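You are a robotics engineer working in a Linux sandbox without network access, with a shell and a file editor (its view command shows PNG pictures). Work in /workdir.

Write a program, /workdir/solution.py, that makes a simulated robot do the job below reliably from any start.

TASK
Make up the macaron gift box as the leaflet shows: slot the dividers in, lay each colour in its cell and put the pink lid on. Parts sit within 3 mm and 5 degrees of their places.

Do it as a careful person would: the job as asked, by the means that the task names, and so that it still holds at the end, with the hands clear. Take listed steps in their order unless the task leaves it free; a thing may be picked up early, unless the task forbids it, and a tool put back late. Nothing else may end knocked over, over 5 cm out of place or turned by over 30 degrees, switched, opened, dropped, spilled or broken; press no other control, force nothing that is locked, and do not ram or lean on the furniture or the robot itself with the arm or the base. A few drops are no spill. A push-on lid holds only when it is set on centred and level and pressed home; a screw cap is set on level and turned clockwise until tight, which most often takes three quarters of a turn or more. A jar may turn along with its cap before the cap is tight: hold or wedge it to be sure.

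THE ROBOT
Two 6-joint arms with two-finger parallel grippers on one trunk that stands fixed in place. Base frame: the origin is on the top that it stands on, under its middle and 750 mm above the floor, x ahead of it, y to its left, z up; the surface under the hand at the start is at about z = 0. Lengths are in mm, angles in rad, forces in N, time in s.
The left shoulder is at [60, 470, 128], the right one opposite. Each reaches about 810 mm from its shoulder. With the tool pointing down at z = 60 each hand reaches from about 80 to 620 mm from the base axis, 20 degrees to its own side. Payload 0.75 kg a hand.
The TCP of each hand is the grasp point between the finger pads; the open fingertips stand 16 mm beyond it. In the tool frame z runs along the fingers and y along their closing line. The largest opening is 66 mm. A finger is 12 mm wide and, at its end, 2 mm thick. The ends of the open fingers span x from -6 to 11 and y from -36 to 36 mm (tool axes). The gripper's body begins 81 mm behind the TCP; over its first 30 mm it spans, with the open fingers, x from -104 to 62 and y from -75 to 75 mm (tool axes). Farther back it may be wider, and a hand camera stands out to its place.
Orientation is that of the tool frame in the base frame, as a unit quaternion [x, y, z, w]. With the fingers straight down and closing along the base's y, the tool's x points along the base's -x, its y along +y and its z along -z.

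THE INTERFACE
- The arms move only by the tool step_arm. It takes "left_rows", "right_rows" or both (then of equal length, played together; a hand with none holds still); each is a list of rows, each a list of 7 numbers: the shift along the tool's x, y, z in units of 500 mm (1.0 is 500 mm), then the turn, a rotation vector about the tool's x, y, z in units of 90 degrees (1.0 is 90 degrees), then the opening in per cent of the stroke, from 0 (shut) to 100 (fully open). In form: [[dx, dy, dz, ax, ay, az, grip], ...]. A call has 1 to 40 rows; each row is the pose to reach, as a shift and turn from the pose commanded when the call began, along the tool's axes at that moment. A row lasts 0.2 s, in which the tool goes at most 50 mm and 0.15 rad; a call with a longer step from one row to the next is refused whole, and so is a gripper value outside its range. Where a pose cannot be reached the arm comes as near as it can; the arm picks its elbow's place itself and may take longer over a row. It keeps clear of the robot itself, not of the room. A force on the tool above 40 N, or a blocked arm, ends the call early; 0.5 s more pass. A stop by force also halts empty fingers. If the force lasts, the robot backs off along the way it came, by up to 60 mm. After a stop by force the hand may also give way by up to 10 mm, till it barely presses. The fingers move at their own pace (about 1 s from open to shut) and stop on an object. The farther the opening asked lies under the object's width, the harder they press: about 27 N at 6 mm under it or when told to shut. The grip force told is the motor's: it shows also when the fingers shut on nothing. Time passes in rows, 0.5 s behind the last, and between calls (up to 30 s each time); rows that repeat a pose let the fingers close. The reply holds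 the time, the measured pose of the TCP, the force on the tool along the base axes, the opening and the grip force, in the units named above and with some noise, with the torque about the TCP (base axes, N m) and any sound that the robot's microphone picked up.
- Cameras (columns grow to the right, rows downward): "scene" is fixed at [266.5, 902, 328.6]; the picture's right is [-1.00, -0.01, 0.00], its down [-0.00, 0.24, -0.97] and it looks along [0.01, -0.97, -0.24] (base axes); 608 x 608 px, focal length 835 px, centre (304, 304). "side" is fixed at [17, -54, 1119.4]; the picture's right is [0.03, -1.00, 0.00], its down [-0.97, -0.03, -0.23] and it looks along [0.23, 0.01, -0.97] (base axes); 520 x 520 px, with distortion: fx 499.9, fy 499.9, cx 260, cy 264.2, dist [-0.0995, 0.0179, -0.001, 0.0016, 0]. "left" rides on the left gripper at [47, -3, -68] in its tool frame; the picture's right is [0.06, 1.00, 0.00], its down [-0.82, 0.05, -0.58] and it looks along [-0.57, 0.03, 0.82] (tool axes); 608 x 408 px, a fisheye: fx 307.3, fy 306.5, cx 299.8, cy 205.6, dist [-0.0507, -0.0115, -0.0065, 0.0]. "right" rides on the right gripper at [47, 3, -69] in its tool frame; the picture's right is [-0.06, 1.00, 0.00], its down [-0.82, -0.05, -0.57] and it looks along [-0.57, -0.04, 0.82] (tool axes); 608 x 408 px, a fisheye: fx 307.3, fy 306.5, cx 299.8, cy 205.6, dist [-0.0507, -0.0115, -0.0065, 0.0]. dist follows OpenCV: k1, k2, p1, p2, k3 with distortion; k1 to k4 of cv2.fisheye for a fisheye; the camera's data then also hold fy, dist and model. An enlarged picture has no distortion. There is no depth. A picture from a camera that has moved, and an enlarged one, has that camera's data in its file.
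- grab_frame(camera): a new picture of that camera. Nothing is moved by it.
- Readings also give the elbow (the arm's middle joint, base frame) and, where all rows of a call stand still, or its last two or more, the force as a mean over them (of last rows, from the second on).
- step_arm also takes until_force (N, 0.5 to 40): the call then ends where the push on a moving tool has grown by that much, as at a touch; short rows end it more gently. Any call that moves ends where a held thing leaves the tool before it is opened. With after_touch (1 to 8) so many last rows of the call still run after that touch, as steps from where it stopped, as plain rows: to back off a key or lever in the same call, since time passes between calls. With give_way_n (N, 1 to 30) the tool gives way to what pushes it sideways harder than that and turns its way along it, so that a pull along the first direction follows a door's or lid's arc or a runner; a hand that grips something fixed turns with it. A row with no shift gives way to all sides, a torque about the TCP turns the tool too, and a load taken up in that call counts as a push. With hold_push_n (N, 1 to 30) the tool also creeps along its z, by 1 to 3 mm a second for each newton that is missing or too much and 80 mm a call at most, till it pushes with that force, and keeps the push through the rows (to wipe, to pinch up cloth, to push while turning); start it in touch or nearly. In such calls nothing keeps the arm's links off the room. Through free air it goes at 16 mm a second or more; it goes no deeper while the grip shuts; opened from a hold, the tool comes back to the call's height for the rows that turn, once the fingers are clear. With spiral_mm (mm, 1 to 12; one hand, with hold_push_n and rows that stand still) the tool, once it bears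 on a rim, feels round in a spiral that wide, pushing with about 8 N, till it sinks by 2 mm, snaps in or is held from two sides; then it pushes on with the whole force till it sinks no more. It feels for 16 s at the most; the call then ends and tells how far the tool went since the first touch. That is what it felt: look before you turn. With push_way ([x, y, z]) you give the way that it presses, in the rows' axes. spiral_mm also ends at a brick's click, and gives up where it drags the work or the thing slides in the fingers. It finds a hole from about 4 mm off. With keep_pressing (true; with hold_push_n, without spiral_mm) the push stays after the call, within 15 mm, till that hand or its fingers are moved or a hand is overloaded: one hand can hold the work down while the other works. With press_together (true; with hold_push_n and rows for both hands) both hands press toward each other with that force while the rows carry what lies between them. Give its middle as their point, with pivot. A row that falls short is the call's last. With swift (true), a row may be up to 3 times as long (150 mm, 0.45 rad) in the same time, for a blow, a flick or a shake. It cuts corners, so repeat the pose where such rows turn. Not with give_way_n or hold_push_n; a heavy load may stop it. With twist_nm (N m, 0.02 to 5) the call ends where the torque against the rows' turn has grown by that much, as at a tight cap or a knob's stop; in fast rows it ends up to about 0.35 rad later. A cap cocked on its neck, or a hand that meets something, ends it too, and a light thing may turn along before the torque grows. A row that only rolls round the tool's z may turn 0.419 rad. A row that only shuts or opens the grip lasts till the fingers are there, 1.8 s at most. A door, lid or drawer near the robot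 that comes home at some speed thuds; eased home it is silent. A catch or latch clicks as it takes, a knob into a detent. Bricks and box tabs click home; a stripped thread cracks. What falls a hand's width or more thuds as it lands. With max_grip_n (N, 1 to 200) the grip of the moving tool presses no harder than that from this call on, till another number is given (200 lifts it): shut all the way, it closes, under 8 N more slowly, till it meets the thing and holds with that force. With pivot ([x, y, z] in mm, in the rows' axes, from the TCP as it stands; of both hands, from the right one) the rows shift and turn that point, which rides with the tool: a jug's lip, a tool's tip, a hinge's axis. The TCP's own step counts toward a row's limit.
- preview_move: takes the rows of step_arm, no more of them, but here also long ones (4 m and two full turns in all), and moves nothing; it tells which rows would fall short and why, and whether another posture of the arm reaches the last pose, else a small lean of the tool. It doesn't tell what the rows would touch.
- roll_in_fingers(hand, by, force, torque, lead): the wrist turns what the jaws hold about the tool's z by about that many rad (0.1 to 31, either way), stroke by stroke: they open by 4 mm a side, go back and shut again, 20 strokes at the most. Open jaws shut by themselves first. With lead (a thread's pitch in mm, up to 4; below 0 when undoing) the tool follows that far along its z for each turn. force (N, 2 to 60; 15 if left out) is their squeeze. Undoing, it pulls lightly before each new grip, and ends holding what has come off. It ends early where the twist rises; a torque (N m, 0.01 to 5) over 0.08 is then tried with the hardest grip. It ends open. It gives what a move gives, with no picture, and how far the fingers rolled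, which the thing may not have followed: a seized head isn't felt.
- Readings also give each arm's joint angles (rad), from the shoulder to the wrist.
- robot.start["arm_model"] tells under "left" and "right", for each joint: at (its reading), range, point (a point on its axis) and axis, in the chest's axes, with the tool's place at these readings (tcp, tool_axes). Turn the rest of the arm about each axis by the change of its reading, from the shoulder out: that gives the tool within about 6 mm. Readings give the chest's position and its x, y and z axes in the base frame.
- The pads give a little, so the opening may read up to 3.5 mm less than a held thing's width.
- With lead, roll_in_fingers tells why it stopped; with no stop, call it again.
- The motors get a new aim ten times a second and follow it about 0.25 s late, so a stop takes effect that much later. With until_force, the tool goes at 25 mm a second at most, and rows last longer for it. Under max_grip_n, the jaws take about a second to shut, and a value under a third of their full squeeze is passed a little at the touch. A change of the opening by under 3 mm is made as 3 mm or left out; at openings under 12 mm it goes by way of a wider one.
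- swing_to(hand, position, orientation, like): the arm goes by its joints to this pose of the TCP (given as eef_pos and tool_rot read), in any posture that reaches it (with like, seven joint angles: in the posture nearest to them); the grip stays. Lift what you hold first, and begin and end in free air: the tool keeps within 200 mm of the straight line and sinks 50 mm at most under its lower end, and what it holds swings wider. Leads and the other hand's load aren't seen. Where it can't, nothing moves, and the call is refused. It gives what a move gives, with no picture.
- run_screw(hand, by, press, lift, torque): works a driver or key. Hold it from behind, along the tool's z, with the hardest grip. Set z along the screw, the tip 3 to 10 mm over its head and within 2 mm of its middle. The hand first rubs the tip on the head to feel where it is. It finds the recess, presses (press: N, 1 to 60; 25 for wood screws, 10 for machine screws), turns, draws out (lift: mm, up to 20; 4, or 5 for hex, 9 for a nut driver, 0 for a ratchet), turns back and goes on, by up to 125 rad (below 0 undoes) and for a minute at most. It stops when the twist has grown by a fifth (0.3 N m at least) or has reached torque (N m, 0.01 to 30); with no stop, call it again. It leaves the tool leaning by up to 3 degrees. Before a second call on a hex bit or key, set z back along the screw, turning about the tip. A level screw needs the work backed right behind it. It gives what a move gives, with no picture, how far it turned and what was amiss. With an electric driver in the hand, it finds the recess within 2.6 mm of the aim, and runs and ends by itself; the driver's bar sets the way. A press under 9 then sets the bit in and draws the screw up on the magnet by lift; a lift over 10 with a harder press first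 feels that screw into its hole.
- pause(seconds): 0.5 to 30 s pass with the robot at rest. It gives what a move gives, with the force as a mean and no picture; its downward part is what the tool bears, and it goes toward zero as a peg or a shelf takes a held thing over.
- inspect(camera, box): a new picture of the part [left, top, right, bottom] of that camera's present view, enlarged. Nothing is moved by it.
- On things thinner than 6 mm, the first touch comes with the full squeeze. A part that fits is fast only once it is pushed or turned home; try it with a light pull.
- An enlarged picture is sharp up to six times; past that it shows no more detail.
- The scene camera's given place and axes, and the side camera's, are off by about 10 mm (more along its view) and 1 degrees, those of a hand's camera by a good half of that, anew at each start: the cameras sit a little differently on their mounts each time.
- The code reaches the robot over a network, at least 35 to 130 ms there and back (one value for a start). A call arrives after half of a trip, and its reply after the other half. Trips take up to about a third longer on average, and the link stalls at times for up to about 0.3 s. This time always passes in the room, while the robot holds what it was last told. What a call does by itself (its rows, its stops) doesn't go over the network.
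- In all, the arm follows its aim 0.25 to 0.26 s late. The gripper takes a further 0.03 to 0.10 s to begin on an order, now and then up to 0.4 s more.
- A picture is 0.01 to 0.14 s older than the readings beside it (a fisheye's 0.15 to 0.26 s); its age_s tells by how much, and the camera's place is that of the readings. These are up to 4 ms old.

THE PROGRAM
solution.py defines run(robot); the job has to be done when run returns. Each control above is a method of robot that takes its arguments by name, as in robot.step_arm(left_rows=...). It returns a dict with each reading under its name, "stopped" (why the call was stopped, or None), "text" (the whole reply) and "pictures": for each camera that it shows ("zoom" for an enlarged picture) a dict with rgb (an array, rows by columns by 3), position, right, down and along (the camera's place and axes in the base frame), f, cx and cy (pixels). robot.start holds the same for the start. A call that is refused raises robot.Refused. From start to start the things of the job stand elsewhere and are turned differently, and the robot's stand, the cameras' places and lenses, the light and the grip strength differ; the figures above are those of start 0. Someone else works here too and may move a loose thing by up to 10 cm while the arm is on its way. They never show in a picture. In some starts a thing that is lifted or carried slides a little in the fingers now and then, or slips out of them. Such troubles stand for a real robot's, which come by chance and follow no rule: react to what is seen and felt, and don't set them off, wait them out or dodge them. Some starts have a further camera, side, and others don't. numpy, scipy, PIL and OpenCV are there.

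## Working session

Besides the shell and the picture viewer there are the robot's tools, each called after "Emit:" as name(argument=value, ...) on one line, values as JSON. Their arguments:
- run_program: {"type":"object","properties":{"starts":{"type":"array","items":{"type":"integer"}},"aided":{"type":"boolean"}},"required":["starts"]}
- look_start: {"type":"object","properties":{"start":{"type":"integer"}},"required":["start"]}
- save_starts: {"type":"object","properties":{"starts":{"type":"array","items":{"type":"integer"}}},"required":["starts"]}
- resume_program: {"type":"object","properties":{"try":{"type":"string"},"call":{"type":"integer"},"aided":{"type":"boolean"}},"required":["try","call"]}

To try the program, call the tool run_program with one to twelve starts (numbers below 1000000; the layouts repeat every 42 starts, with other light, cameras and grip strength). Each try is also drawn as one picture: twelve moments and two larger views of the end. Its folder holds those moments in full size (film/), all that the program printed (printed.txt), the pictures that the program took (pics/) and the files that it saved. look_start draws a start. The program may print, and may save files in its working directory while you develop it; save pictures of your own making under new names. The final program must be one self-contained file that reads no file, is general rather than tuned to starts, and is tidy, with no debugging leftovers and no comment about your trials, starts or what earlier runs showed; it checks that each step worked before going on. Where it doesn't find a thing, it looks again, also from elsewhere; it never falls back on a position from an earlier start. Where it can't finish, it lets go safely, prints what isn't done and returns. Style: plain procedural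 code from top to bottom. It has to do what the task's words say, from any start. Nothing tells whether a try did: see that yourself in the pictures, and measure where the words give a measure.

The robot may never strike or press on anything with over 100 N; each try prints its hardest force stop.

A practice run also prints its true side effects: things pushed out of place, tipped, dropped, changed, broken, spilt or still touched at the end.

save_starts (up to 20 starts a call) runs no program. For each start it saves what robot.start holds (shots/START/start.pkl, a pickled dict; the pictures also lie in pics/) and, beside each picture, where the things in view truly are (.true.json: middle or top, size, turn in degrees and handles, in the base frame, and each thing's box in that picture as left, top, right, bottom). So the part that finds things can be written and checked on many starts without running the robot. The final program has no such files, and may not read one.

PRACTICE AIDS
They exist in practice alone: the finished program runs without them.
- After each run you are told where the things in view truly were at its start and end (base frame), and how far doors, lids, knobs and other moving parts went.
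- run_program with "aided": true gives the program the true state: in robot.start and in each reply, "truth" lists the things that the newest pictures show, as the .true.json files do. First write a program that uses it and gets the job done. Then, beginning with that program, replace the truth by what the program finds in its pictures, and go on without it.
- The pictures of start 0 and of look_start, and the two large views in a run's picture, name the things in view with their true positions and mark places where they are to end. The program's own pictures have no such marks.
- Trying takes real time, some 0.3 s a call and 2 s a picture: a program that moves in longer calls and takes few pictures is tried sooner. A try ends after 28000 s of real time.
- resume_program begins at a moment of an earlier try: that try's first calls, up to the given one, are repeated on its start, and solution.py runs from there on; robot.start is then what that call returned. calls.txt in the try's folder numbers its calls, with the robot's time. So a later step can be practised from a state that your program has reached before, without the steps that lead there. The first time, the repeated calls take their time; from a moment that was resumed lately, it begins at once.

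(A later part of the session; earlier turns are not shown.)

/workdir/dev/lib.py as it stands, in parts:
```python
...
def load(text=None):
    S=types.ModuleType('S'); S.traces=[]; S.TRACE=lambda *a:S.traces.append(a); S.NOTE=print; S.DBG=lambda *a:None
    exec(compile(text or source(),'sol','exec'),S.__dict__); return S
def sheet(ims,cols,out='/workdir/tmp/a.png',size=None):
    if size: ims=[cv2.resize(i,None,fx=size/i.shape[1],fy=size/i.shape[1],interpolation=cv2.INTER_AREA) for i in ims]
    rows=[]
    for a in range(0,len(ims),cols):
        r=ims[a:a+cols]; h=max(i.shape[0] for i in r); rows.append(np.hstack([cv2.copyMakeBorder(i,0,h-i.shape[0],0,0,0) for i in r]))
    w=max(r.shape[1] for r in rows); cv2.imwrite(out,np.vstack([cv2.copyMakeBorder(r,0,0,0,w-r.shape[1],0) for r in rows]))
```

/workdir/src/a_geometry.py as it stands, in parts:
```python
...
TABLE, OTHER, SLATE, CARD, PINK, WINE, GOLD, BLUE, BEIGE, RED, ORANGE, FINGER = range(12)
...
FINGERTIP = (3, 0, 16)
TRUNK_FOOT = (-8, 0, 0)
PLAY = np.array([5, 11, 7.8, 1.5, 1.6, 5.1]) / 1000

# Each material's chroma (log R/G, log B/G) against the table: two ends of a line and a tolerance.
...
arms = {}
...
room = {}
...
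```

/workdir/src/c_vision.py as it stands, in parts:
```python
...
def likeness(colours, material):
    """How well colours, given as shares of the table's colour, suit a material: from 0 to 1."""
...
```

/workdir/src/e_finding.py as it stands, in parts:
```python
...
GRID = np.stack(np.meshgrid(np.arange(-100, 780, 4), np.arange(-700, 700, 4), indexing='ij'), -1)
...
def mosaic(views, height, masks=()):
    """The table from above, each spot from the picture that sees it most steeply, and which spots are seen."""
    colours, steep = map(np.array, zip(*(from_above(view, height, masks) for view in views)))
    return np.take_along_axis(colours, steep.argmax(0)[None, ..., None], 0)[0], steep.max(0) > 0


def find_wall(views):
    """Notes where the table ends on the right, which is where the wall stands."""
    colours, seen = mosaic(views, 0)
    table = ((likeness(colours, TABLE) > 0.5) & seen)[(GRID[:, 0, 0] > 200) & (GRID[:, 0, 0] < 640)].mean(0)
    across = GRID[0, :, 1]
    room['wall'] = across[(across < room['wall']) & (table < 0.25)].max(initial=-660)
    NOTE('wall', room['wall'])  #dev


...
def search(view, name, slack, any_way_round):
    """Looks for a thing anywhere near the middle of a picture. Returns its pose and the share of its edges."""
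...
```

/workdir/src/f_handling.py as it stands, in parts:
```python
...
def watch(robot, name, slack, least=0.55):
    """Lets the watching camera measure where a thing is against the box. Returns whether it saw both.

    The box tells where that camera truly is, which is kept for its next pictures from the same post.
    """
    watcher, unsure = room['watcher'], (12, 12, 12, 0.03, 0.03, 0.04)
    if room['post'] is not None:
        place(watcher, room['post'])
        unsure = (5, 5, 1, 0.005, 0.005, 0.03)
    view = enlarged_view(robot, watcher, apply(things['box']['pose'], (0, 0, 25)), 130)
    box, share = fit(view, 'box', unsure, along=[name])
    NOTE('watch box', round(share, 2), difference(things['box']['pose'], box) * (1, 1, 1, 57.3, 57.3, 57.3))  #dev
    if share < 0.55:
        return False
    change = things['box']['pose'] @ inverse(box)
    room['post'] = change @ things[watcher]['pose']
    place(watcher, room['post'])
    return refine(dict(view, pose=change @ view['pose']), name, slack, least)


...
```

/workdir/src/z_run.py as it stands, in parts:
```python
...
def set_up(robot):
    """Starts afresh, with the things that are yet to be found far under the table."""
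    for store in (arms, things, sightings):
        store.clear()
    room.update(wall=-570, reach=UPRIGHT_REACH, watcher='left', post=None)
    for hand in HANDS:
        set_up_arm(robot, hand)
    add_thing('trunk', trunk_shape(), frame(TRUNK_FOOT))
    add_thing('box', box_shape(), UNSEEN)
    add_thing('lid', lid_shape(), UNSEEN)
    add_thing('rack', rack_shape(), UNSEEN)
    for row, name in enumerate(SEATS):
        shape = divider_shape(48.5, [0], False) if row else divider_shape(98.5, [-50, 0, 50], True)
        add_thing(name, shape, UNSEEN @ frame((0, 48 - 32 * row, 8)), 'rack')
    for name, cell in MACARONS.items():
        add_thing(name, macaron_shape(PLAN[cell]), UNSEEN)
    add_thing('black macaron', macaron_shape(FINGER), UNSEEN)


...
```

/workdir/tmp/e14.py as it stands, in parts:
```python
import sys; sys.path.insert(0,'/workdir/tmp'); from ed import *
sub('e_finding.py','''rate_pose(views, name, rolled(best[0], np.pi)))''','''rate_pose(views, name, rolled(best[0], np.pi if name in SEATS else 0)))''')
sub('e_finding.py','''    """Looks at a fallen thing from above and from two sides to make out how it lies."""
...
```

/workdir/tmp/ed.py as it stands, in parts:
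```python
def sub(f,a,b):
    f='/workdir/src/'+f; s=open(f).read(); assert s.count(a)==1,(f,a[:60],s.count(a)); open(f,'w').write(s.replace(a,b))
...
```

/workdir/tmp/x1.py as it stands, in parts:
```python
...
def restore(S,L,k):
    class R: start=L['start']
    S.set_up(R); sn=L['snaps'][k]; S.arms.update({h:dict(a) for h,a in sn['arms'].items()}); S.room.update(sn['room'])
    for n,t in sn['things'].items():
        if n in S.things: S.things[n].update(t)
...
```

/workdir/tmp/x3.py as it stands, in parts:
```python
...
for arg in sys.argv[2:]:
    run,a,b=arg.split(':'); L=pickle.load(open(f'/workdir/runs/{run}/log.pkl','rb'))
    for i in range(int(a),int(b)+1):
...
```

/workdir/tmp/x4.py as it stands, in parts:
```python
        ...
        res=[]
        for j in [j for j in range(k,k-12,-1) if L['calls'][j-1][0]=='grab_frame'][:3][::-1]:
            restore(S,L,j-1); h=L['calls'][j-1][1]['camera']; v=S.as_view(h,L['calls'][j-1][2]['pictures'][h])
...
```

View /workdir/runs/054_start40/film.png

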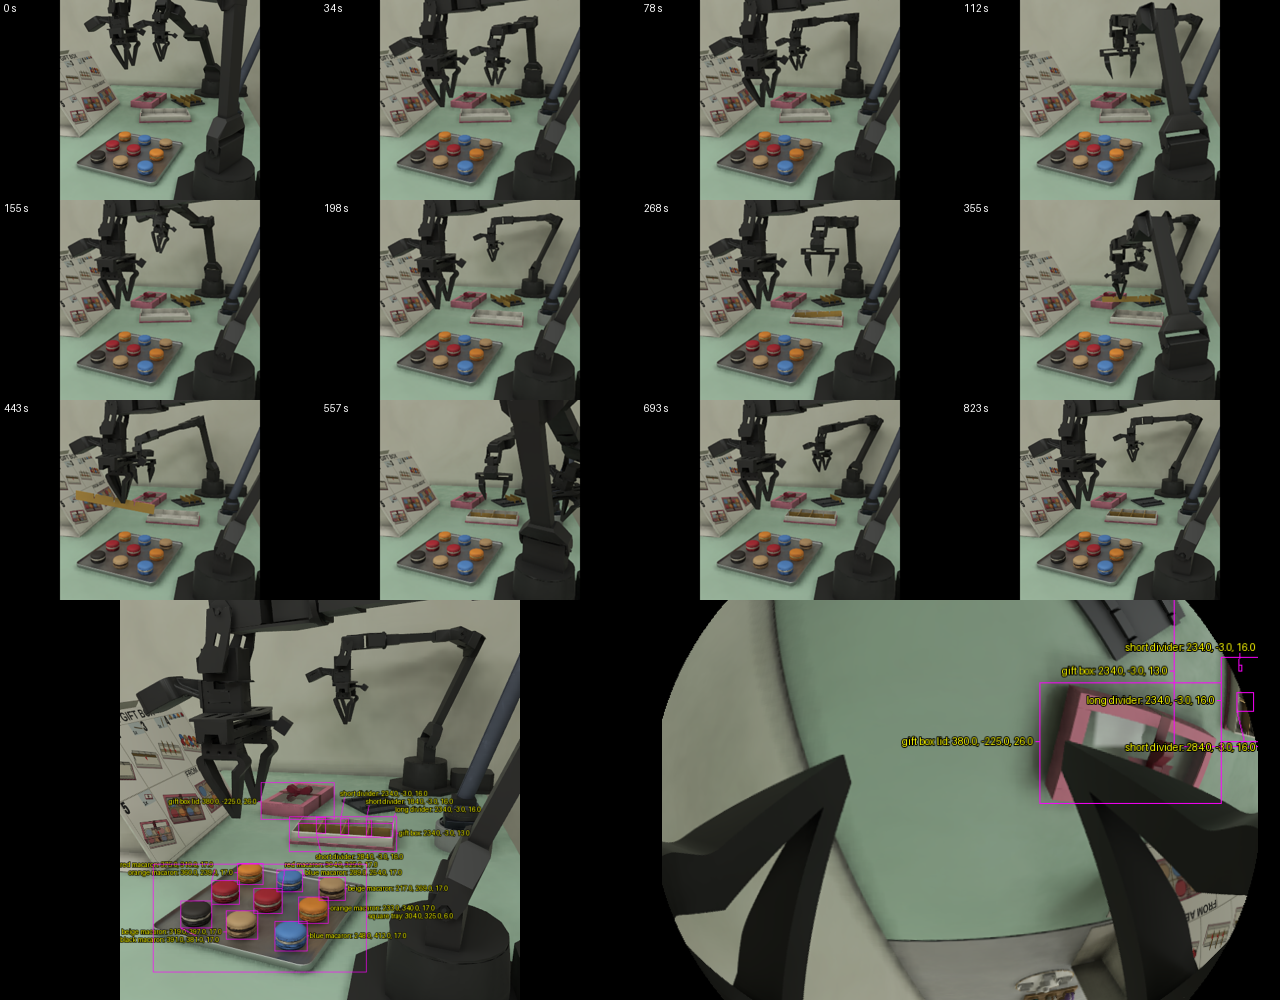

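```bash
cd /workdir; cat > tmp/y2.py <<'E'
import sys; sys.path.insert(0,'/workdir/dev'); from lib import *
import re,os
np.set_printoptions(precision=1,suppress=True,linewidth=200)
for d in sorted(glob.glob('/workdir/runs/*')):
    if not os.path.exists(d+'/log.pkl') or int(os.path.basename(d)[:3])<20: continue
    try: L=pickle.load(open(d+'/log.pkl','rb'))
    except Exception as e: print(d,e); continue
    w=[m for m in re.findall(r'\] wall (-?\d+)','\n'.join(L['notes']))]
    el=[(r['right_elbow'][1],i) for i,(n,k,r,_) in enumerate(L['calls'],1) if 'right_elbow' in r]
    ell=[(r['left_elbow'][1],i) for i,(n,k,r,_) in enumerate(L['calls'],1) if 'left_elbow' in r]
    le=[(i,re.search(r'.*leant on.*',r['text'])[0],np.array(r['right_elbow'])) for i,(n,k,r,_) in enumerate(L['calls'],1) if 'leant on' in r.get('text','')]
    if el: print(os.path.basename(d),w,min(el),max(ell),le[:4],flush=True)
E
timeout 550 python3 tmp/y2.py > tmp/y2.out; grep -c . tmp/y2.out; grep leant tmp/y2.out | cut -c1-420
```

```text
140
054_start40 ['-608'] (-513.1, 132) (551.2, 395) [(44, 'the right upper arm leant on something, up to 16 N', array([  12.1, -513. ,  427.1])), (132, 'the right upper arm leant on something, up to 21 N', array([ -13.9, -513.1,  422.1])), (133, 'the right upper arm leant on something, up to 30 N', array([   1.1, -512. ,  424.9])), (357, 'the right upper arm leant on something, up to 37 N', array([ -15.9, -512.9,  421. ]
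```

```bash
cd /workdir; python3 - <<'E'
import re
rows=[]
for l in open('tmp/y2.out'):
    m=re.match(r"(\S+) \[(.*?)\] \((\S+), (\d+)\) \((\S+), (\d+)\)",l)
    if m and m[2]:
        w=int(m[2].split(',')[0].strip("'")); rows.append((float(m[3])-w,m[1],w,float(m[3]),int(m[4]),float(m[5])))
for r in sorted(rows)[:45]: print(r)
print(len(rows)); print(sorted(set(r[2] for r in rows)))
E
cat shots/0/*scene*.true.json | head -c 600; ls shots | head -50 | tr '\n' ' '
```

```text
(90.0, '024_start4', -596, -506.0, 268, 540.0)
(90.10000000000002, '030_start52', -596, -505.9, 360, 536.9)
(90.10000000000002, '046_start72', -608, -517.9, 122, 533.1)
(90.10000000000002, '052_start17', -608, -517.9, 262, 578.0)
(90.69999999999999, '047_start88', -596, -505.3, 114, 556.9)
(90.79999999999995, '031_start60', -648, -557.2, 172, 539.9)
(90.80000000000001, '052_start5', -592, -501.2, 263, 536.9)
(90.89999999999998, '023_start4', -592, -501.1, 100, 536.9)
(90.89999999999998, '028_start47', -592, -501.1, 320, 539.1)
(90.89999999999998, '052_start36', -604, -513.1, 171, 543.0)
(91.0, '036_start92', -604, -513.0, 153, 537.0)
(91.0, '046_start88', -596, -505.0, 118, 535.1)
(91.0, '054_start22', -608, -517.0, 126, 548.9)
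(91.10000000000002, '031_start59', -608, -516.9, 186, 576.1)
(91.10000000000002, '036_start88', -596, -504.9, 85, 556.0)
(91.79999999999995, '053_start22', -608, -516.2, 124, 546.2)
(91.89999999999998, '021_start17', -604, -512.1, 149, 570.9)
(91.89999999999998, '048_start88', -596, -504.1, 114, 557.0)
(91.89999999999998, '050_start27', -648, -556.1, 189, 581.1)
(92.0, '020_start8', -604, -512.0, 155, 539.9)
(92.0, '023_start3', -604, -512.0, 149, 544.1)
(92.0, '028_start49', -640, -548.0, 208, 523.9)
(92.0, '054_start8', -608, -516.0, 125, 548.1)
(92.10000000000002, '020_start27', -648, -555.9, 207, 584.2)
(92.10000000000002, '028_start50', -604, -511.9, 197, 553.0)
(92.10000000000002, '049_start27', -648, -555.9, 185, 579.0)
(92.10000000000002, '053_start5', -596, -503.9, 246, 543.1)
(92.19999999999999, '036_start89', -592, -499.8, 184, 536.9)
(92.20000000000005, '021_start18', -644, -551.8, 179, 539.0)
(92.89999999999998, '036_start72', -608, -515.1, 104, 538.0)
(93.0, '020_start15', -644, -551.0, 184, 544.9)
(93.0, '053_start8', -604, -511.0, 198, 544.1)
(93.10000000000002, '020_start5', -596, -502.9, 130, 532.0)
(93.10000000000002, '032_start69', -648, -554.9, 189, 582.1)
(93.70000000000005, '025_start30', -612, -518.3, 102, 535.1)
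(94.10000000000002, '049_start20', -644, -549.9, 183, 540.9)
(94.89999999999998, '054_start40', -608, -513.1, 132, 551.2)
(95.0, '021_start20', -644, -549.0, 231, 542.0)
(95.0, '031_start62', -640, -545.0, 186, 545.0)
(95.89999999999998, '041_start77', -656, -560.1, 172, 547.0)
(96.0, '032_start67', -644, -548.0, 181, 536.2)
(98.0, '024_start3', -604, -506.0, 235, 543.0)
(98.0, '025_start22', -608, -510.0, 182, 545.1)
(98.10000000000002, '031_start64', -608, -509.9, 187, 535.1)
(98.89999999999998, '046_start77', -656, -557.1, 211, 531.9)
134
[-660, -656, -652, -648, -644, -640, -636, -616, -612, -608, -604, -596, -592]
0 1 10 11 12 13 14 15 16 17 18 19 2 20 21 22 23 24 25 26 27 28 29 3 30 31 32 33 34 35 36 37 38 39 4 40 41 5 6 7 8 9 cat: 'shots/0/*scene*.true.json': No such file or directory
```

```bash
cd /workdir; cat dev/lib.py | head -60; cat > tmp/y3.py <<'E'
import sys; sys.path.insert(0,'/workdir/dev'); from lib import *
sys.path.insert(0,'/workdir/tmp'); from x1 import restore
import re,os
np.set_printoptions(precision=1,suppress=True,linewidth=200)
ims=[]
for run in sys.argv[1:]:
    L=pickle.load(open(f'/workdir/runs/{run}/log.pkl','rb')); S=load(); S.NOTE=lambda *a:None
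    k=int(re.search(r'\[(\d+)\] wall','\n'.join(L['notes']))[1])
    restore(S,L,k); white=S.arms['right']['white']
    views=[]
    for j in range(1,k+1):
        if L['calls'][j-1][0]=='grab_frame':
            views.append(dict(L['calls'][j-1][2]['pictures']['right'],hand='right',angles=L['snaps'][j-1]['arms']['right']['angles'])); views[-1]['image']=views[-1]['rgb']/white
    print(run,k,len(views))
    for vs in (views[:4],views):
        col,seen=S.mosaic(vs,0)
        im=np.clip(col*white*seen[...,None],0,255).astype(np.uint8)[::-1,::-1,::-1]
        im=cv2.resize(im[:,175:],None,fx=2,fy=2,interpolation=cv2.INTER_NEAREST).copy(); cv2.putText(im,run,(4,20),0,.6,(0,255,255),2); ims.append(im)
cv2.imwrite('/workdir/tmp/a.png',np.vstack([np.hstack(ims[i:i+4]) for i in range(0,len(ims),4)]))
E
python3 tmp/y3.py 054_start40 052_start17 052_start5 046_start72
```

```text
import sys,glob,pickle,time,types
import numpy as np, cv2
np.set_printoptions(precision=2,suppress=True,linewidth=200)
def source(): return ''.join(open(f).read() for f in sorted(glob.glob('/workdir/src/*.py')))
def draw(view,name,samples,scores,r,share,change,scale=1):
    im=cv2.resize(view['rgb'][...,::-1],None,fx=scale,fy=scale,interpolation=cv2.INTER_CUBIC).copy(); k=0
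    for p,n,s in zip(samples['pixels'],samples['normals'],scores):
        q=(p+.5)*scale-.5
        if s>.4:
            e=r[k]; k+=1
            cv2.line(im,tuple((q*16).astype(int).tolist()),tuple(((q-n*e*scale*4)*16).astype(int).tolist()),(255,0,0) if abs(e)<1.2 else (0,0,255),1,cv2.LINE_AA,4)
        else: cv2.circle(im,tuple(q.round().astype(int).tolist()),1,(0,255,255),-1)
    cv2.putText(im,'%s %.2f n%d'%(name,share,len(scores)),(4,16),0,.55,(255,255,255),2)
    return im
def load(text=None):
    S=types.ModuleType('S'); S.traces=[]; S.TRACE=lambda *a:S.traces.append(a); S.NOTE=print; S.DBG=lambda *a:None
    exec(compile(text or source(),'sol','exec'),S.__dict__); return S
def sheet(ims,cols,out='/workdir/tmp/a.png',size=None):
    if size: ims=[cv2.resize(i,None,fx=size/i.shape[1],fy=size/i.shape[1],interpolation=cv2.INTER_AREA) for i in ims]
    rows=[]
    for a in range(0,len(ims),cols):
        r=ims[a:a+cols]; h=max(i.shape[0] for i in r); rows.append(np.hstack([cv2.copyMakeBorder(i,0,h-i.shape[0],0,0,0) for i in r]))
    w=max(r.shape[1] for r in rows); cv2.imwrite(out,np.vstack([cv2.copyMakeBorder(r,0,0,0,w-r.shape[1],0) for r in rows]))
054_start40 25 12
052_start17 25 12
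052_start5 26 12
046_start72 26 12
```

View /workdir/tmp/a.png

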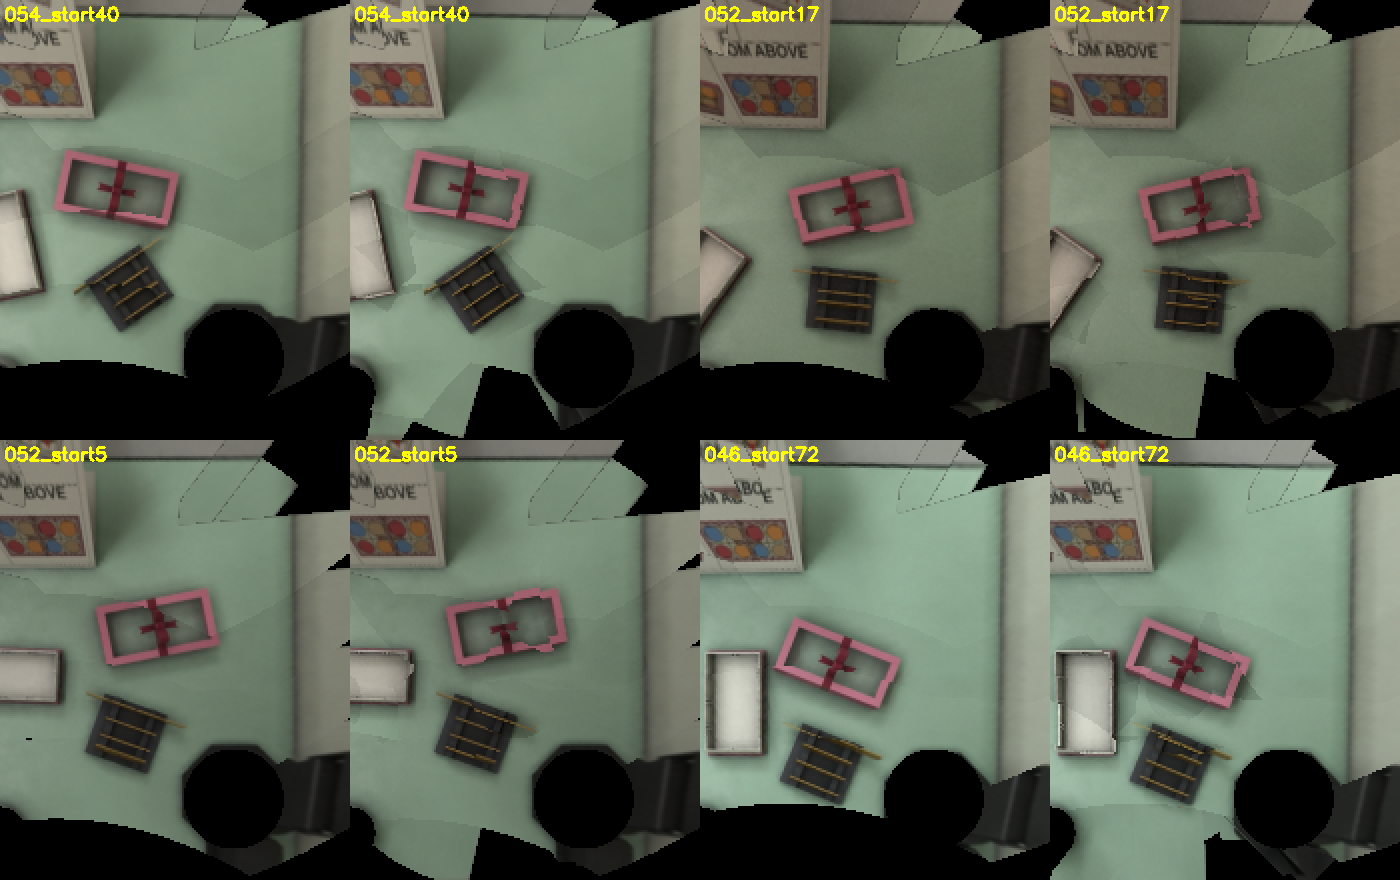

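```bash
cd /workdir; cat > tmp/y4.py <<'E'
import sys; sys.path.insert(0,'/workdir/dev'); from lib import *
sys.path.insert(0,'/workdir/tmp'); from x1 import restore
import re,os
np.set_printoptions(precision=1,suppress=True,linewidth=200)
out={}
S=load(); S.NOTE=lambda *a:None
for d in sorted(glob.glob('/workdir/runs/*'))[int(sys.argv[1])::2]:
    if not os.path.exists(d+'/log.pkl') or int(os.path.basename(d)[:3])<20: continue
    L=pickle.load(open(d+'/log.pkl','rb'))
    m=re.search(r'\[(\d+)\] wall (\S+)','\n'.join(L['notes']))
    if not m or 'snaps' not in L: continue
    k=int(m[1])
    try: restore(S,L,k)
    except Exception as e: print(d,e); continue
    white=S.arms['right']['white']; views=[]
    for j in range(1,k+1):
        if L['calls'][j-1][0]=='grab_frame' and 'right' in L['calls'][j-1][2]['pictures']:
            views.append(dict(L['calls'][j-1][2]['pictures']['right'],hand='right',angles=L['snaps'][j-1]['arms']['right']['angles'])); views[-1]['image']=views[-1]['rgb']/white
    col,seen=S.mosaic(views[:4],0)
    el=np.array([r['right_elbow'] for n,kk,r,_ in L['calls'] if 'right_elbow' in r])
    out[os.path.basename(d)]=dict(col=col[:,:60].astype(np.float16),seen=seen[:,:60],wall=int(m[2]),elbow=el[el[:,1].argmin()],err=S.arms['right']['errors'],last=L['arms']['right']['errors'])
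pickle.dump(out,open(f'/workdir/tmp/wall{sys.argv[1]}.pkl','wb')); print(len(out))
E
(timeout 560 python3 tmp/y4.py 0 & timeout 560 python3 tmp/y4.py 1; wait); grep -l "leant on" runs/0[01]*/printed.txt runs/0[01]*/notes.txt 2>/dev/null | head
```

```text
59
59
```

```bash
cd /workdir; cat > tmp/y5.py <<'E'
import sys; sys.path.insert(0,'/workdir/dev'); from lib import *
S=load(); np.set_printoptions(precision=1,suppress=True,linewidth=200)
D={**pickle.load(open('tmp/wall0.pkl','rb')),**pickle.load(open('tmp/wall1.pkl','rb'))}
X=S.GRID[:,0,0]; Y=S.GRID[0,:60,1]
res=[]
for run,d in D.items():
    col=d['col'].astype(np.float32); seen=d['seen']
    t=S.likeness(col,S.TABLE)*seen
    light=col[...,1]
    xs,ys,yd=[],[],[]
    for a in range(160,640,40):
        r=(X>=a)&(X<a+40)
        tab=(t[r]>0.5).mean(0); s=seen[r].mean(0)
        e=Y[(Y<-570)&(tab<0.25)].max(initial=-700)
        i=list(Y).index(e)
        if s[max(i-2,0):i+3].min()<0.9 or i<3: continue
        prof=light[r].mean(0); lo=max(1,i-4); j=lo+prof[lo:i+5].argmin(); b,c,f=prof[j-1:j+2]
        xs.append(a+20); ys.append(e); yd.append(Y[j]+4*np.clip((b-f)/(2*(b-2*c+f)+1e-9),-1,1))
    if len(xs)<4: print(run,'few',len(xs)); continue
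    p=np.polyfit(xs,yd,1); q=np.polyfit(xs,ys,1)
    res.append((int(run.split('start')[1])%42,run,d['wall'],len(xs),round(p[1],1),round(np.degrees(p[0]),2),round(np.std(np.polyval(p,xs)-yd),1),round(q[1],1),d['elbow'][:2],round(d['elbow'][1]-p[1],1),round(np.degrees(d['err'][0]),2),round(np.degrees(d['last'][0]),2)))
for r in sorted(res,key=lambda r:r[:2]): print(*r)
E
python3 tmp/y5.py
```

```text
0 026_start42 -656 12 -649.1 -0.62 0.5 -650.2 [  17.9 -522. ] 127.1 0.0 0.94
0 036_start84 -656 12 -649.3 -0.71 0.4 -649.4 [  14.9 -525. ] 124.3 -0.0 1.1
1 023_start1 -644 11 -648.6 0.99 0.4 -652.3 [  93.1 -527.1] 121.5 0.0 -1.01
1 024_start1 -644 11 -651.0 1.29 0.6 -653.3 [ -25. -544.] 107.0 0.0 -0.98
1 026_start43 -644 11 -649.9 1.14 0.7 -650.6 [   7.9 -513.1] 136.8 0.0 -0.85
1 036_start85 -644 12 -647.9 0.74 0.3 -649.8 [   6.  -514.9] 133.0 0.0 -1.02
1 047_start85 -648 12 -650.1 0.86 0.4 -651.1 [   5.9 -515. ] 135.1 0.0 -0.93
1 048_start85 -648 12 -650.5 0.97 0.5 -652.9 [   7.1 -513.9] 136.6 0.0 -0.95
2 023_start2 -640 12 -641.8 0.92 0.6 -643.7 [  84. -515.] 126.8 -0.0 -1.14
2 024_start2 -640 12 -643.9 0.95 0.7 -644.6 [  47.  -489.1] 154.8 -0.0 -1.25
2 026_start44 -640 12 -644.2 0.96 0.8 -645.7 [   0.9 -484.2] 160.0 0.0 -1.15
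2 036_start86 -644 12 -646.7 1.18 0.8 -652.8 [  -3.  -484.2] 162.5 -0.0 -1.07
3 023_start3 -604 12 -595.7 -0.51 0.7 -597.4 [  81.1 -512. ] 83.7 -0.0 0.95
3 024_start3 -604 12 -596.7 -0.49 1.0 -600.4 [  71. -506.] 90.7 -0.0 0.86
3 026_start45 -608 12 -599.8 -0.53 1.1 -603.2 [  -0.9 -483.2] 116.6 0.0 1.08
3 036_start87 -604 12 -599.8 -0.27 1.4 -603.2 [  -1.1 -483.1] 116.7 0.0 1.02
3 049_start3 -604 12 -598.1 -0.25 1.1 -601.4 [  -2.1 -483. ] 115.1 -0.0 0.83
4 023_start4 -592 12 -594.6 0.75 2.4 -596.5 [  34.9 -501.1] 93.5 -0.0 -0.85
4 024_start4 -596 12 -597.5 0.65 0.6 -601.1 [  72.1 -506. ] 91.5 -0.0 -0.76
4 036_start88 -596 12 -599.6 1.01 0.6 -601.0 [  31.9 -504.9] 94.7 -0.0 -0.74
4 046_start88 -596 12 -597.3 0.65 0.2 -601.0 [  39.9 -505. ] 92.3 0.0 -0.76
4 047_start88 -596 12 -598.2 0.79 0.2 -601.1 [  40.1 -505.3] 92.9 -0.0 -0.65
4 048_start88 -596 12 -599.8 1.04 0.4 -601.1 [  40.9 -504.1] 95.7 0.0 -0.73
5 028_start47 -592 12 -595.0 0.45 0.6 -597.2 [  49.  -501.1] 93.9 -0.0 -0.86
5 036_start89 -592 12 -594.6 0.4 0.3 -592.0 [  49.  -499.8] 94.8 -0.0 -0.71
5 052_start5 -592 11 -596.0 0.66 0.4 -598.3 [  43.8 -501.2] 94.8 -0.0 -0.75
5 053_start5 -596 11 -597.4 0.65 0.5 -599.1 [  46.9 -503.9] 93.5 -0.0 -0.68
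6 028_start48 -648 12 -649.4 0.26 0.5 -649.9 [  49.  -492.1] 157.3 -0.0 -0.18
6 036_start90 -648 12 -645.1 -0.06 0.9 -649.9 [  -3.  -483.1] 162.0 0.0 -0.08
6 047_start90 -648 12 -649.0 0.43 1.3 -651.3 [  -3. -483.] 166.0 0.0 -0.23
6 048_start90 -648 12 -643.7 -0.07 0.7 -645.7 [  -2.  -482.9] 160.8 0.0 -0.18
6 049_start90 -648 12 -645.1 -0.12 0.9 -649.9 [  49.9 -489. ] 156.1 -0.0 -0.16
7 028_start49 -640 12 -648.5 1.59 1.5 -648.7 [  16.9 -548. ] 100.5 0.0 -0.82
7 036_start91 -640 12 -646.6 1.56 1.2 -649.6 [  17.  -501.9] 144.7 -0.0 -0.73
7 043_start133 -636 12 -641.5 1.14 1.5 -644.9 [   4.9 -483.1] 158.4 -0.0 -0.67
7 045_start133 -640 12 -644.3 1.11 1.5 -646.5 [  -3.9 -483.2] 161.1 -0.0 -0.86
7 046_start133 -640 12 -645.0 1.34 1.5 -649.0 [  16.1 -502. ] 143.0 -0.0 -0.69
7 047_start133 -640 12 -645.4 1.27 1.2 -646.5 [  17.1 -501. ] 144.4 0.0 -0.7
7 048_start133 -640 12 -646.7 1.36 1.0 -651.2 [  17.1 -502.1] 144.6 0.0 -0.72
7 051_start133 -640 12 -644.2 1.28 1.6 -648.8 [  -2.9 -483.2] 161.0 -0.0 -0.83
8 028_start50 -604 12 -597.8 -0.51 0.3 -598.2 [  27.9 -511.9] 85.9 0.0 0.11
8 036_start92 -604 12 -593.6 -0.79 0.4 -595.5 [  30.1 -513. ] 80.6 0.0 -0.17
8 053_start8 -604 12 -600.6 -0.31 0.8 -603.5 [  30. -511.] 89.6 0.0 -0.25
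8 054_start8 -608 12 -600.3 -0.5 0.8 -601.9 [  81.9 -516. ] 84.3 0.0 -0.05
9 030_start51 -644 11 -645.0 0.64 1.0 -645.7 [  22.1 -534.1] 110.9 0.0 -0.16
9 036_start93 -644 12 -643.0 0.32 0.6 -646.0 [  38.1 -521. ] 122.0 -0.0 -0.94
9 046_start93 -644 12 -643.7 0.56 0.7 -645.1 [  36.9 -524. ] 119.7 0.0 -1.1
9 050_start9 -644 12 -643.8 0.52 0.5 -647.1 [  37.  -522.8] 121.0 -0.0 -0.44
10 030_start52 -596 12 -598.0 0.97 0.7 -598.6 [  72.  -505.9] 92.1 -0.0 -1.55
10 032_start94 -596 12 -599.8 0.82 0.3 -605.3 [  46.  -494.9] 104.9 0.0 -1.52
11 030_start53 -652 12 -652.6 0.09 0.5 -655.9 [  23.9 -549.9] 102.7 0.0 0.03
12 031_start54 -604 12 -598.1 -0.36 0.2 -597.0 [   0.  -483.3] 114.8 0.0 0.59
12 051_start12 -604 12 -599.6 -0.2 0.4 -601.1 [  -2.1 -482.9] 116.7 0.0 0.56
13 031_start55 -596 12 -592.5 -0.02 0.5 -595.4 [  -2.  -483.9] 108.6 -0.0 0.57
13 032_start97 -596 12 -596.4 0.43 0.4 -598.9 [  -3. -483.] 113.4 -0.0 0.7
14 031_start56 -640 12 -647.1 1.38 1.2 -647.9 [  12.  -512.9] 134.2 0.0 -1.07
14 050_start14 -640 12 -644.3 1.29 1.1 -646.1 [  10. -518.] 126.3 0.0 -1.0
15 031_start57 -644 12 -647.8 1.53 0.6 -651.7 [  10.2 -534.9] 112.9 0.0 -1.31
16 031_start58 -648 12 -647.8 0.17 0.6 -648.1 [  31. -500.] 147.8 -0.0 -0.1
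17 031_start59 -608 12 -601.2 -0.57 0.7 -602.3 [  39.8 -516.9] 84.3 0.0 0.9
17 052_start17 -608 12 -603.2 -0.25 0.8 -603.4 [  38.9 -517.9] 85.3 -0.0 0.9
18 031_start60 -648 12 -650.4 0.86 0.6 -653.0 [  48.  -557.2] 93.2 0.0 -0.35
19 031_start61 -612 12 -605.9 -0.66 0.4 -606.3 [  36.9 -493. ] 112.9 0.0 1.3
19 032_start103 -612 12 -606.4 -0.57 0.5 -609.5 [  41.9 -489.1] 117.3 -0.0 1.33
20 031_start62 -640 9 -641.8 0.66 0.5 -646.7 [  16.1 -545. ] 96.8 -0.0 -0.9
20 049_start20 -644 12 -645.1 0.84 0.7 -649.1 [  16.1 -549.9] 95.2 0.0 -0.79
21 031_start63 -644 12 -645.4 0.58 0.6 -648.0 [  -5.8 -509. ] 136.4 0.0 -0.52
22 025_start22 -608 12 -602.0 -0.34 0.4 -601.7 [  55. -510.] 92.0 -0.0 0.82
22 031_start64 -608 12 -603.6 -0.28 0.6 -603.2 [  54.9 -509.9] 93.7 -0.0 0.87
22 053_start22 -608 12 -600.1 -0.52 1.1 -601.4 [  82.9 -516.2] 83.9 0.0 1.0
22 054_start22 -608 12 -602.0 -0.39 0.5 -603.3 [  83.7 -517. ] 85.0 0.0 0.86
23 025_start23 -652 12 -646.1 -0.32 0.8 -646.9 [  34.  -533.9] 112.2 -0.0 0.23
23 031_start65 -652 12 -647.4 -0.14 0.5 -646.5 [  37. -527.] 120.4 0.0 0.14
24 025_start24 -640 12 -642.2 0.48 0.6 -644.8 [  31.  -530.9] 111.3 0.0 -1.2
24 032_start66 -640 12 -642.9 0.38 0.6 -645.8 [  31. -530.] 112.9 0.0 -1.24
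25 032_start67 -644 12 -647.2 0.76 0.5 -651.9 [  31. -548.] 99.2 0.0 -0.32
26 025_start26 -644 12 -644.8 0.32 0.5 -645.3 [   4.  -518.9] 125.9 -0.0 0.11
27 032_start69 -648 12 -649.3 0.6 0.3 -651.0 [  28.  -554.9] 94.4 0.0 -1.19
27 049_start27 -648 12 -648.7 0.33 0.4 -648.0 [  30.  -555.9] 92.8 -0.0 -1.24
27 050_start27 -648 12 -647.2 0.13 0.3 -648.0 [  30.  -556.1] 91.1 0.0 -1.22
28 025_start28 -592 12 -594.3 0.7 0.6 -599.6 [  -1.1 -484.2] 110.1 0.0 -0.82
28 032_start70 -592 12 -594.5 0.75 0.5 -599.9 [  -3.9 -484.1] 110.4 0.0 -0.9
29 025_start29 -656 12 -648.8 -0.75 0.5 -649.0 [   8.9 -511.2] 137.6 0.0 1.21
29 036_start71 -656 12 -649.0 -0.67 0.5 -649.4 [  13.  -508.9] 140.1 0.0 1.28
29 039_start29 -656 12 -646.1 -0.93 0.7 -649.4 [   6.2 -514. ] 132.1 0.0 1.17
29 047_start71 -656 12 -647.9 -0.83 0.4 -649.4 [  11.9 -509. ] 138.9 0.0 1.28
29 048_start71 -656 12 -648.0 -0.96 0.3 -647.4 [   9. -510.] 138.0 0.0 1.23
30 025_start30 -612 12 -601.0 -0.89 0.3 -605.0 [  42.1 -518.3] 82.7 -0.0 0.83
30 036_start72 -608 12 -600.8 -0.72 0.3 -603.3 [  43.9 -515.1] 85.7 0.0 0.98
30 046_start72 -608 12 -598.4 -0.98 0.4 -602.0 [  42.1 -517.9] 80.5 -0.0 1.08
30 051_start30 -612 12 -600.5 -0.87 0.2 -604.8 [  -2.9 -483.1] 117.4 -0.0 0.87
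31 025_start31 -648 12 -649.1 0.63 1.0 -649.8 [  -2.1 -483.1] 166.0 0.0 -0.71
31 032_start73 -648 12 -647.6 0.49 0.6 -652.7 [  -2.  -483.1] 164.5 0.0 -0.77
32 040_start74 -596 12 -601.3 1.03 0.7 -603.9 [   0.1 -483.1] 118.2 0.0 -0.78
33 040_start75 -652 12 -653.3 0.49 0.2 -654.8 [  -1.  -483.2] 170.1 -0.0 -0.33
33 041_start75 -648 12 -650.9 0.4 0.1 -652.8 [  -2.  -483.2] 167.7 0.0 -0.38
33 043_start75 -652 12 -652.0 0.36 0.5 -655.1 [  -4.  -483.1] 168.9 -0.0 -0.29
33 045_start75 -652 12 -650.4 0.22 0.2 -655.0 [  -1.1 -483.2] 167.2 -0.0 -0.36
33 050_start33 -648 12 -647.8 0.22 0.6 -648.0 [  -3.  -483.9] 163.9 -0.0 -0.5
34 040_start76 -640 11 -638.6 0.28 0.4 -640.0 [   1.  -484.2] 154.4 -0.0 -2.0
35 040_start77 -656 12 -653.4 -0.28 0.7 -655.9 [  25.9 -556.9] 96.5 -0.0 0.3
35 041_start77 -656 12 -648.7 -0.69 0.5 -649.4 [  25.9 -560.1] 88.6 -0.0 0.27
35 046_start77 -656 12 -649.7 -0.69 0.4 -652.5 [  25.  -557.1] 92.6 0.0 0.25
36 040_start78 -604 12 -601.4 -0.17 1.2 -604.7 [  50.9 -498.2] 103.2 -0.0 1.3
36 041_start78 -604 12 -598.2 -0.51 0.6 -602.1 [  51.  -497.1] 101.1 -0.0 1.27
36 045_start78 -604 12 -600.9 -0.35 1.0 -604.2 [  -2.  -482.2] 118.7 0.0 1.4
36 052_start36 -604 12 -598.1 -0.6 0.6 -599.3 [  78.1 -513.1] 85.0 -0.0 1.37
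36 053_start36 -604 12 -598.6 -0.37 0.6 -600.9 [  51.1 -497.2] 101.4 -0.0 1.31
37 039_start37 -652 12 -650.0 0.27 0.8 -655.1 [  -2.1 -510.1] 139.9 0.0 0.29
37 039_start79 -652 12 -650.5 -0.14 0.5 -652.1 [  -1. -508.] 142.5 0.0 0.48
37 046_start79 -652 12 -648.2 -0.25 0.4 -652.0 [   1.  -506.1] 142.1 0.0 0.43
37 047_start79 -652 12 -649.4 -0.17 0.4 -652.0 [   1.9 -506. ] 143.4 -0.0 0.43
37 048_start79 -652 12 -649.7 -0.08 0.5 -652.0 [ -35.2 -508. ] 141.7 0.0 0.53
38 040_start80 -660 12 -650.7 -1.03 0.9 -653.2 [  -6.2 -483.1] 167.6 0.0 2.32
38 043_start80 -660 12 -649.6 -1.18 0.9 -652.0 [  -5. -483.] 166.6 0.0 2.39
38 045_start80 -660 12 -649.1 -1.35 0.8 -651.3 [  -1.8 -483. ] 166.1 -0.0 2.32
40 054_start40 -608 12 -597.0 -1.0 0.6 -597.5 [ -13.9 -513.1] 83.9 0.0 2.01
41 039_start41 -616 12 -604.3 -1.26 0.7 -604.8 [  36.9 -488.8] 115.5 -0.0 1.62
```

```bash
cd /workdir; cat > tmp/y6.py <<'E'
import sys; sys.path.insert(0,'/workdir/dev'); from lib import *
import re,os
res=[]
for d in sorted(glob.glob('/workdir/runs/*'))[int(sys.argv[1])::2]:
    if not os.path.exists(d+'/notes.txt') or int(os.path.basename(d)[:3])<20: continue
    t=open(d+'/notes.txt').read(); m=re.search(r'\[(\d+)\] wall (\S+)',t)
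    if not m or int(m[2])<-625: continue
    L=pickle.load(open(d+'/log.pkl','rb'))
    e=[(L['calls'][int(m[1])-1][2]['right_elbow'][1],m[2]) for m in re.finditer(r'\[(\d+)\] take (\w+ divider ?\d?|lid|box)',t) if 'right_elbow' in L['calls'][int(m[1])-1][2] and 'right_rows' in L['calls'][int(m[1])-1][1]]
    if e: print(int(d.split('start')[1])%42,os.path.basename(d),min(e))
E
(python3 tmp/y6.py 0 & python3 tmp/y6.py 1; wait) | sort -n
```

```text
3 023_start3 (-423.0, 'long divider 0')
3 024_start3 (-451.0, 'short divider 3')
3 026_start45 (-445.9, 'short divider 3')
3 036_start87 (-444.0, 'short divider 3')
3 049_start3 (-443.9, 'short divider 3')
4 023_start4 (-495.0, 'long divider 0')
4 024_start4 (-495.0, 'short divider 1')
4 036_start88 (-495.8, 'short divider 1')
4 046_start88 (-495.1, 'short divider 2')
4 047_start88 (-495.1, 'short divider 1')
4 048_start88 (-496.0, 'short divider 1')
5 020_start5 (-466.9, 'short divider 3')
5 028_start47 (-467.0, 'short divider 3')
5 036_start89 (-467.0, 'short divider 2')
5 052_start5 (-468.9, 'short divider 3')
5 053_start5 (-469.0, 'short divider 2')
8 020_start8 (-483.0, 'short divider 2')
8 028_start50 (-479.9, 'short divider 2')
8 036_start92 (-479.0, 'short divider 2')
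8 053_start8 (-482.9, 'short divider 2')
8 054_start8 (-479.0, 'short divider 2')
10 020_start10 (-461.2, 'short divider 3')
10 030_start52 (-451.1, 'short divider 2')
10 032_start94 (-460.0, 'short divider 3')
12 021_start12 (-405.0, 'short divider 3')
12 031_start54 (-406.0, 'short divider 3')
13 021_start13 (-441.9, 'short divider 3')
13 031_start55 (-442.0, 'short divider 3')
13 032_start97 (-441.9, 'short divider 3')
17 021_start17 (-493.0, 'short divider 2')
17 031_start59 (-509.9, 'short divider 3')
17 052_start17 (-505.0, 'short divider 2')
19 021_start19 (-460.0, 'short divider 3')
19 031_start61 (-450.9, 'short divider 3')
19 032_start103 (-463.1, 'short divider 3')
22 025_start22 (-473.0, 'short divider 3')
22 031_start64 (-474.1, 'short divider 3')
22 053_start22 (-467.1, 'short divider 3')
22 054_start22 (-471.9, 'short divider 3')
28 025_start28 (-420.0, 'lid')
28 032_start70 (-420.1, 'lid')
30 025_start30 (-481.2, 'short divider 1')
30 036_start72 (-482.1, 'short divider 1')
30 046_start72 (-481.0, 'short divider 1')
30 051_start30 (-349.1, 'box')
32 040_start74 (-433.0, 'short divider 2')
36 040_start78 (-459.8, 'short divider 3')
36 041_start78 (-461.1, 'short divider 3')
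36 052_start36 (-460.9, 'short divider 3')
36 053_start36 (-459.9, 'short divider 3')
40 054_start40 (-475.9, 'short divider 3')
41 039_start41 (-427.0, 'lid')
```

```bash
cd /workdir; cat tmp/ed.py; python3 - <<'E'
import sys; sys.path.insert(0,'tmp'); from ed import *
sub('e_finding.py' if False else 'src/e_finding.py','''    """Notes where the table ends on the right, which is where the wall stands."""
    colours, seen = mosaic(views, 0)
    table = ((likeness(colours, TABLE) > 0.5) & seen)[(GRID[:, 0, 0] > 200) & (GRID[:, 0, 0] < 640)].mean(0)
    across = GRID[0, :, 1]
    room['wall'] = across[(across < room['wall']) & (table < 0.25)].max(initial=-660)
''','''    """Notes where the wall stands beside the right elbow, by following the line on which the table ends."""
    colours, seen = mosaic(views, 0)
    ahead, across = GRID[..., 0], GRID[..., 1]
    beyond = seen & (likeness(colours, TABLE) < 0.5) & (across < NEAREST_WALL) & (ahead > 160) & (ahead < 640)
    rows = beyond.any(1)
    aheads, ends = ahead[rows, 0], np.where(beyond, across, -np.inf).max(1)[rows]
    if rows.sum() > 40:
        line = least_squares(lambda line: np.polyval(line, aheads) - ends, (0, np.median(ends)), loss='cauchy', f_scale=4)
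        room['wall'] = min(NEAREST_WALL, line.x[1])
''')
sub('src/a_geometry.py',"TRUNK_FOOT = (-8, 0, 0)\n","TRUNK_FOOT = (-8, 0, 0)\nNEAREST_WALL = -570\n")
sub('src/z_run.py',"room.update(wall=-570,","room.update(wall=NEAREST_WALL,")
E
cat > tmp/y7.py <<'E'
import sys; sys.path.insert(0,'/workdir/dev'); from lib import *
S=load(); S.NOTE=lambda *a:None
D={**pickle.load(open('tmp/wall0.pkl','rb')),**pickle.load(open('tmp/wall1.pkl','rb'))}
res={}
for run,d in D.items():
    col=np.ones(S.GRID.shape[:2]+(3,),np.float32); seen=np.ones(S.GRID.shape[:2],bool); col[:,:60]=d['col']; seen[:,:60]=d['seen']
    S.mosaic=lambda v,h:(col,seen); S.room['wall']=-570; S.find_wall(None)
    res.setdefault(int(run.split('start')[1])%42,[]).append(round(float(S.room['wall'])))
print({k:res[k] for k in sorted(res)})
E
python3 tmp/y7.py
```

```text
def sub(f,a,b):
    f='/workdir/src/'+f; s=open(f).read(); assert s.count(a)==1,(f,a[:60],s.count(a)); open(f,'w').write(s.replace(a,b))
def between(f,a,b,new):
    f='/workdir/src/'+f; s=open(f).read(); i=s.index(a); j=s.index(b,i) if b else len(s); open(f,'w').write(s[:i]+new+s[j:])
{0: [-656, -656], 1: [-644, -644, -644, -644, -648, -648], 2: [-640, -640, -640, -644], 3: [-608, -604, -604, -604, -604], 4: [-592, -596, -596, -596, -596, -596], 5: [-592, -592, -596, -592], 6: [-648, -648, -648, -648, -648], 7: [-640, -640, -636, -640, -640, -640, -640, -640], 8: [-608, -604, -604, -604], 9: [-644, -644, -644, -644], 10: [-596, -596], 11: [-652], 12: [-604, -604], 13: [-596, -596], 14: [-640, -640], 15: [-644], 16: [-648], 17: [-608, -608], 18: [-648], 19: [-612, -612], 20: [-640, -644], 21: [-644], 22: [-608, -608, -608, -608], 23: [-652, -652], 24: [-640, -640], 25: [-644], 26: [-644], 27: [-648, -648, -648], 28: [-592, -592], 29: [-656, -656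, -656, -656, -656], 30: [-608, -612, -612, -608], 31: [-648, -648], 32: [-596], 33: [-652, -648, -648, -652, -652], 34: [-640], 35: [-656, -656, -656], 36: [-604, -604, -604, -604, -604], 37: [-652, -652, -652, -652, -652], 38: [-660, -660, -660], 40: [-608], 41: [-616]}Traceback (most recent call last):
  File "<stdin>", line 2, in <module>
  File "/workdir/tmp/ed.py", line 2, in sub
    f='/workdir/src/'+f; s=open(f).read(); assert s.count(a)==1,(f,a[:60],s.count(a)); open(f,'w').write(s.replace(a,b))
                           ~~~~^^^
FileNotFoundError: [Errno 2] No such file or directory: '/workdir/src/src/e_finding.py'
```

```bash
cd /workdir; python3 - <<'E'
import sys; sys.path.insert(0,'tmp'); from ed import *
sub('e_finding.py','''    """Notes where the table ends on the right, which is where the wall stands."""
    colours, seen = mosaic(views, 0)
    table = ((likeness(colours, TABLE) > 0.5) & seen)[(GRID[:, 0, 0] > 200) & (GRID[:, 0, 0] < 640)].mean(0)
    across = GRID[0, :, 1]
    room['wall'] = across[(across < room['wall']) & (table < 0.25)].max(initial=-660)
''','''    """Notes where the wall stands beside the right elbow, by following the line on which the table ends."""
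    colours, seen = mosaic(views, 0)
    x, y = GRID[..., 0], GRID[..., 1]
    beyond = seen & (likeness(colours, TABLE) < 0.5) & (y < NEAREST_WALL) & (x > 160) & (x < 640)
    rows = beyond.any(1)
    xs, ends = x[rows, 0], np.where(beyond, y, -np.inf).max(1)[rows]
    if len(xs) > 40:
        edge = least_squares(lambda line: np.polyval(line, xs) - ends, (0, np.median(ends)), loss='cauchy', f_scale=4)
        room['wall'] = min(NEAREST_WALL, edge.x[1])
''')
sub('a_geometry.py',"TRUNK_FOOT = (-8, 0, 0)\n","TRUNK_FOOT = (-8, 0, 0)\nNEAREST_WALL = -570\n")
sub('z_run.py',"room.update(wall=-570,","room.update(wall=NEAREST_WALL,")
E
python3 tmp/y7.py
```

```text
{0: [-650, -649], 1: [-651, -650, -652, -653, -651, -652], 2: [-644, -644, -644, -653], 3: [-602, -602, -600, -598, -598], 4: [-598, -599, -600, -600, -601, -600], 5: [-596, -592, -599, -598], 6: [-649, -647, -651, -643, -647], 7: [-649, -647, -643, -646, -647, -646, -650, -647], 8: [-601, -598, -596, -604], 9: [-646, -646, -644, -646], 10: [-599, -603], 11: [-653], 12: [-597, -599], 13: [-595, -599], 14: [-648, -646], 15: [-651], 16: [-648], 17: [-601, -603], 18: [-653], 19: [-611, -606], 20: [-644, -648], 21: [-648], 22: [-604, -602, -602, -602], 23: [-647, -646], 24: [-643, -645], 25: [-651], 26: [-644], 27: [-651, -649, -648], 28: [-597, -599], 29: [-649, -650, -649, -649, -648], 30: [-603, -603, -604, -602], 31: [-650, -650], 32: [-604], 33: [-655, -648, -652, -655, -654], 34: [-641], 35: [-656, -649, -651], 36: [-603, -598, -603, -600, -599], 37: [-654, -652, -652, -652, -652], 38: [-651, -650, -650], 40: [-598], 41: [-606]}
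```

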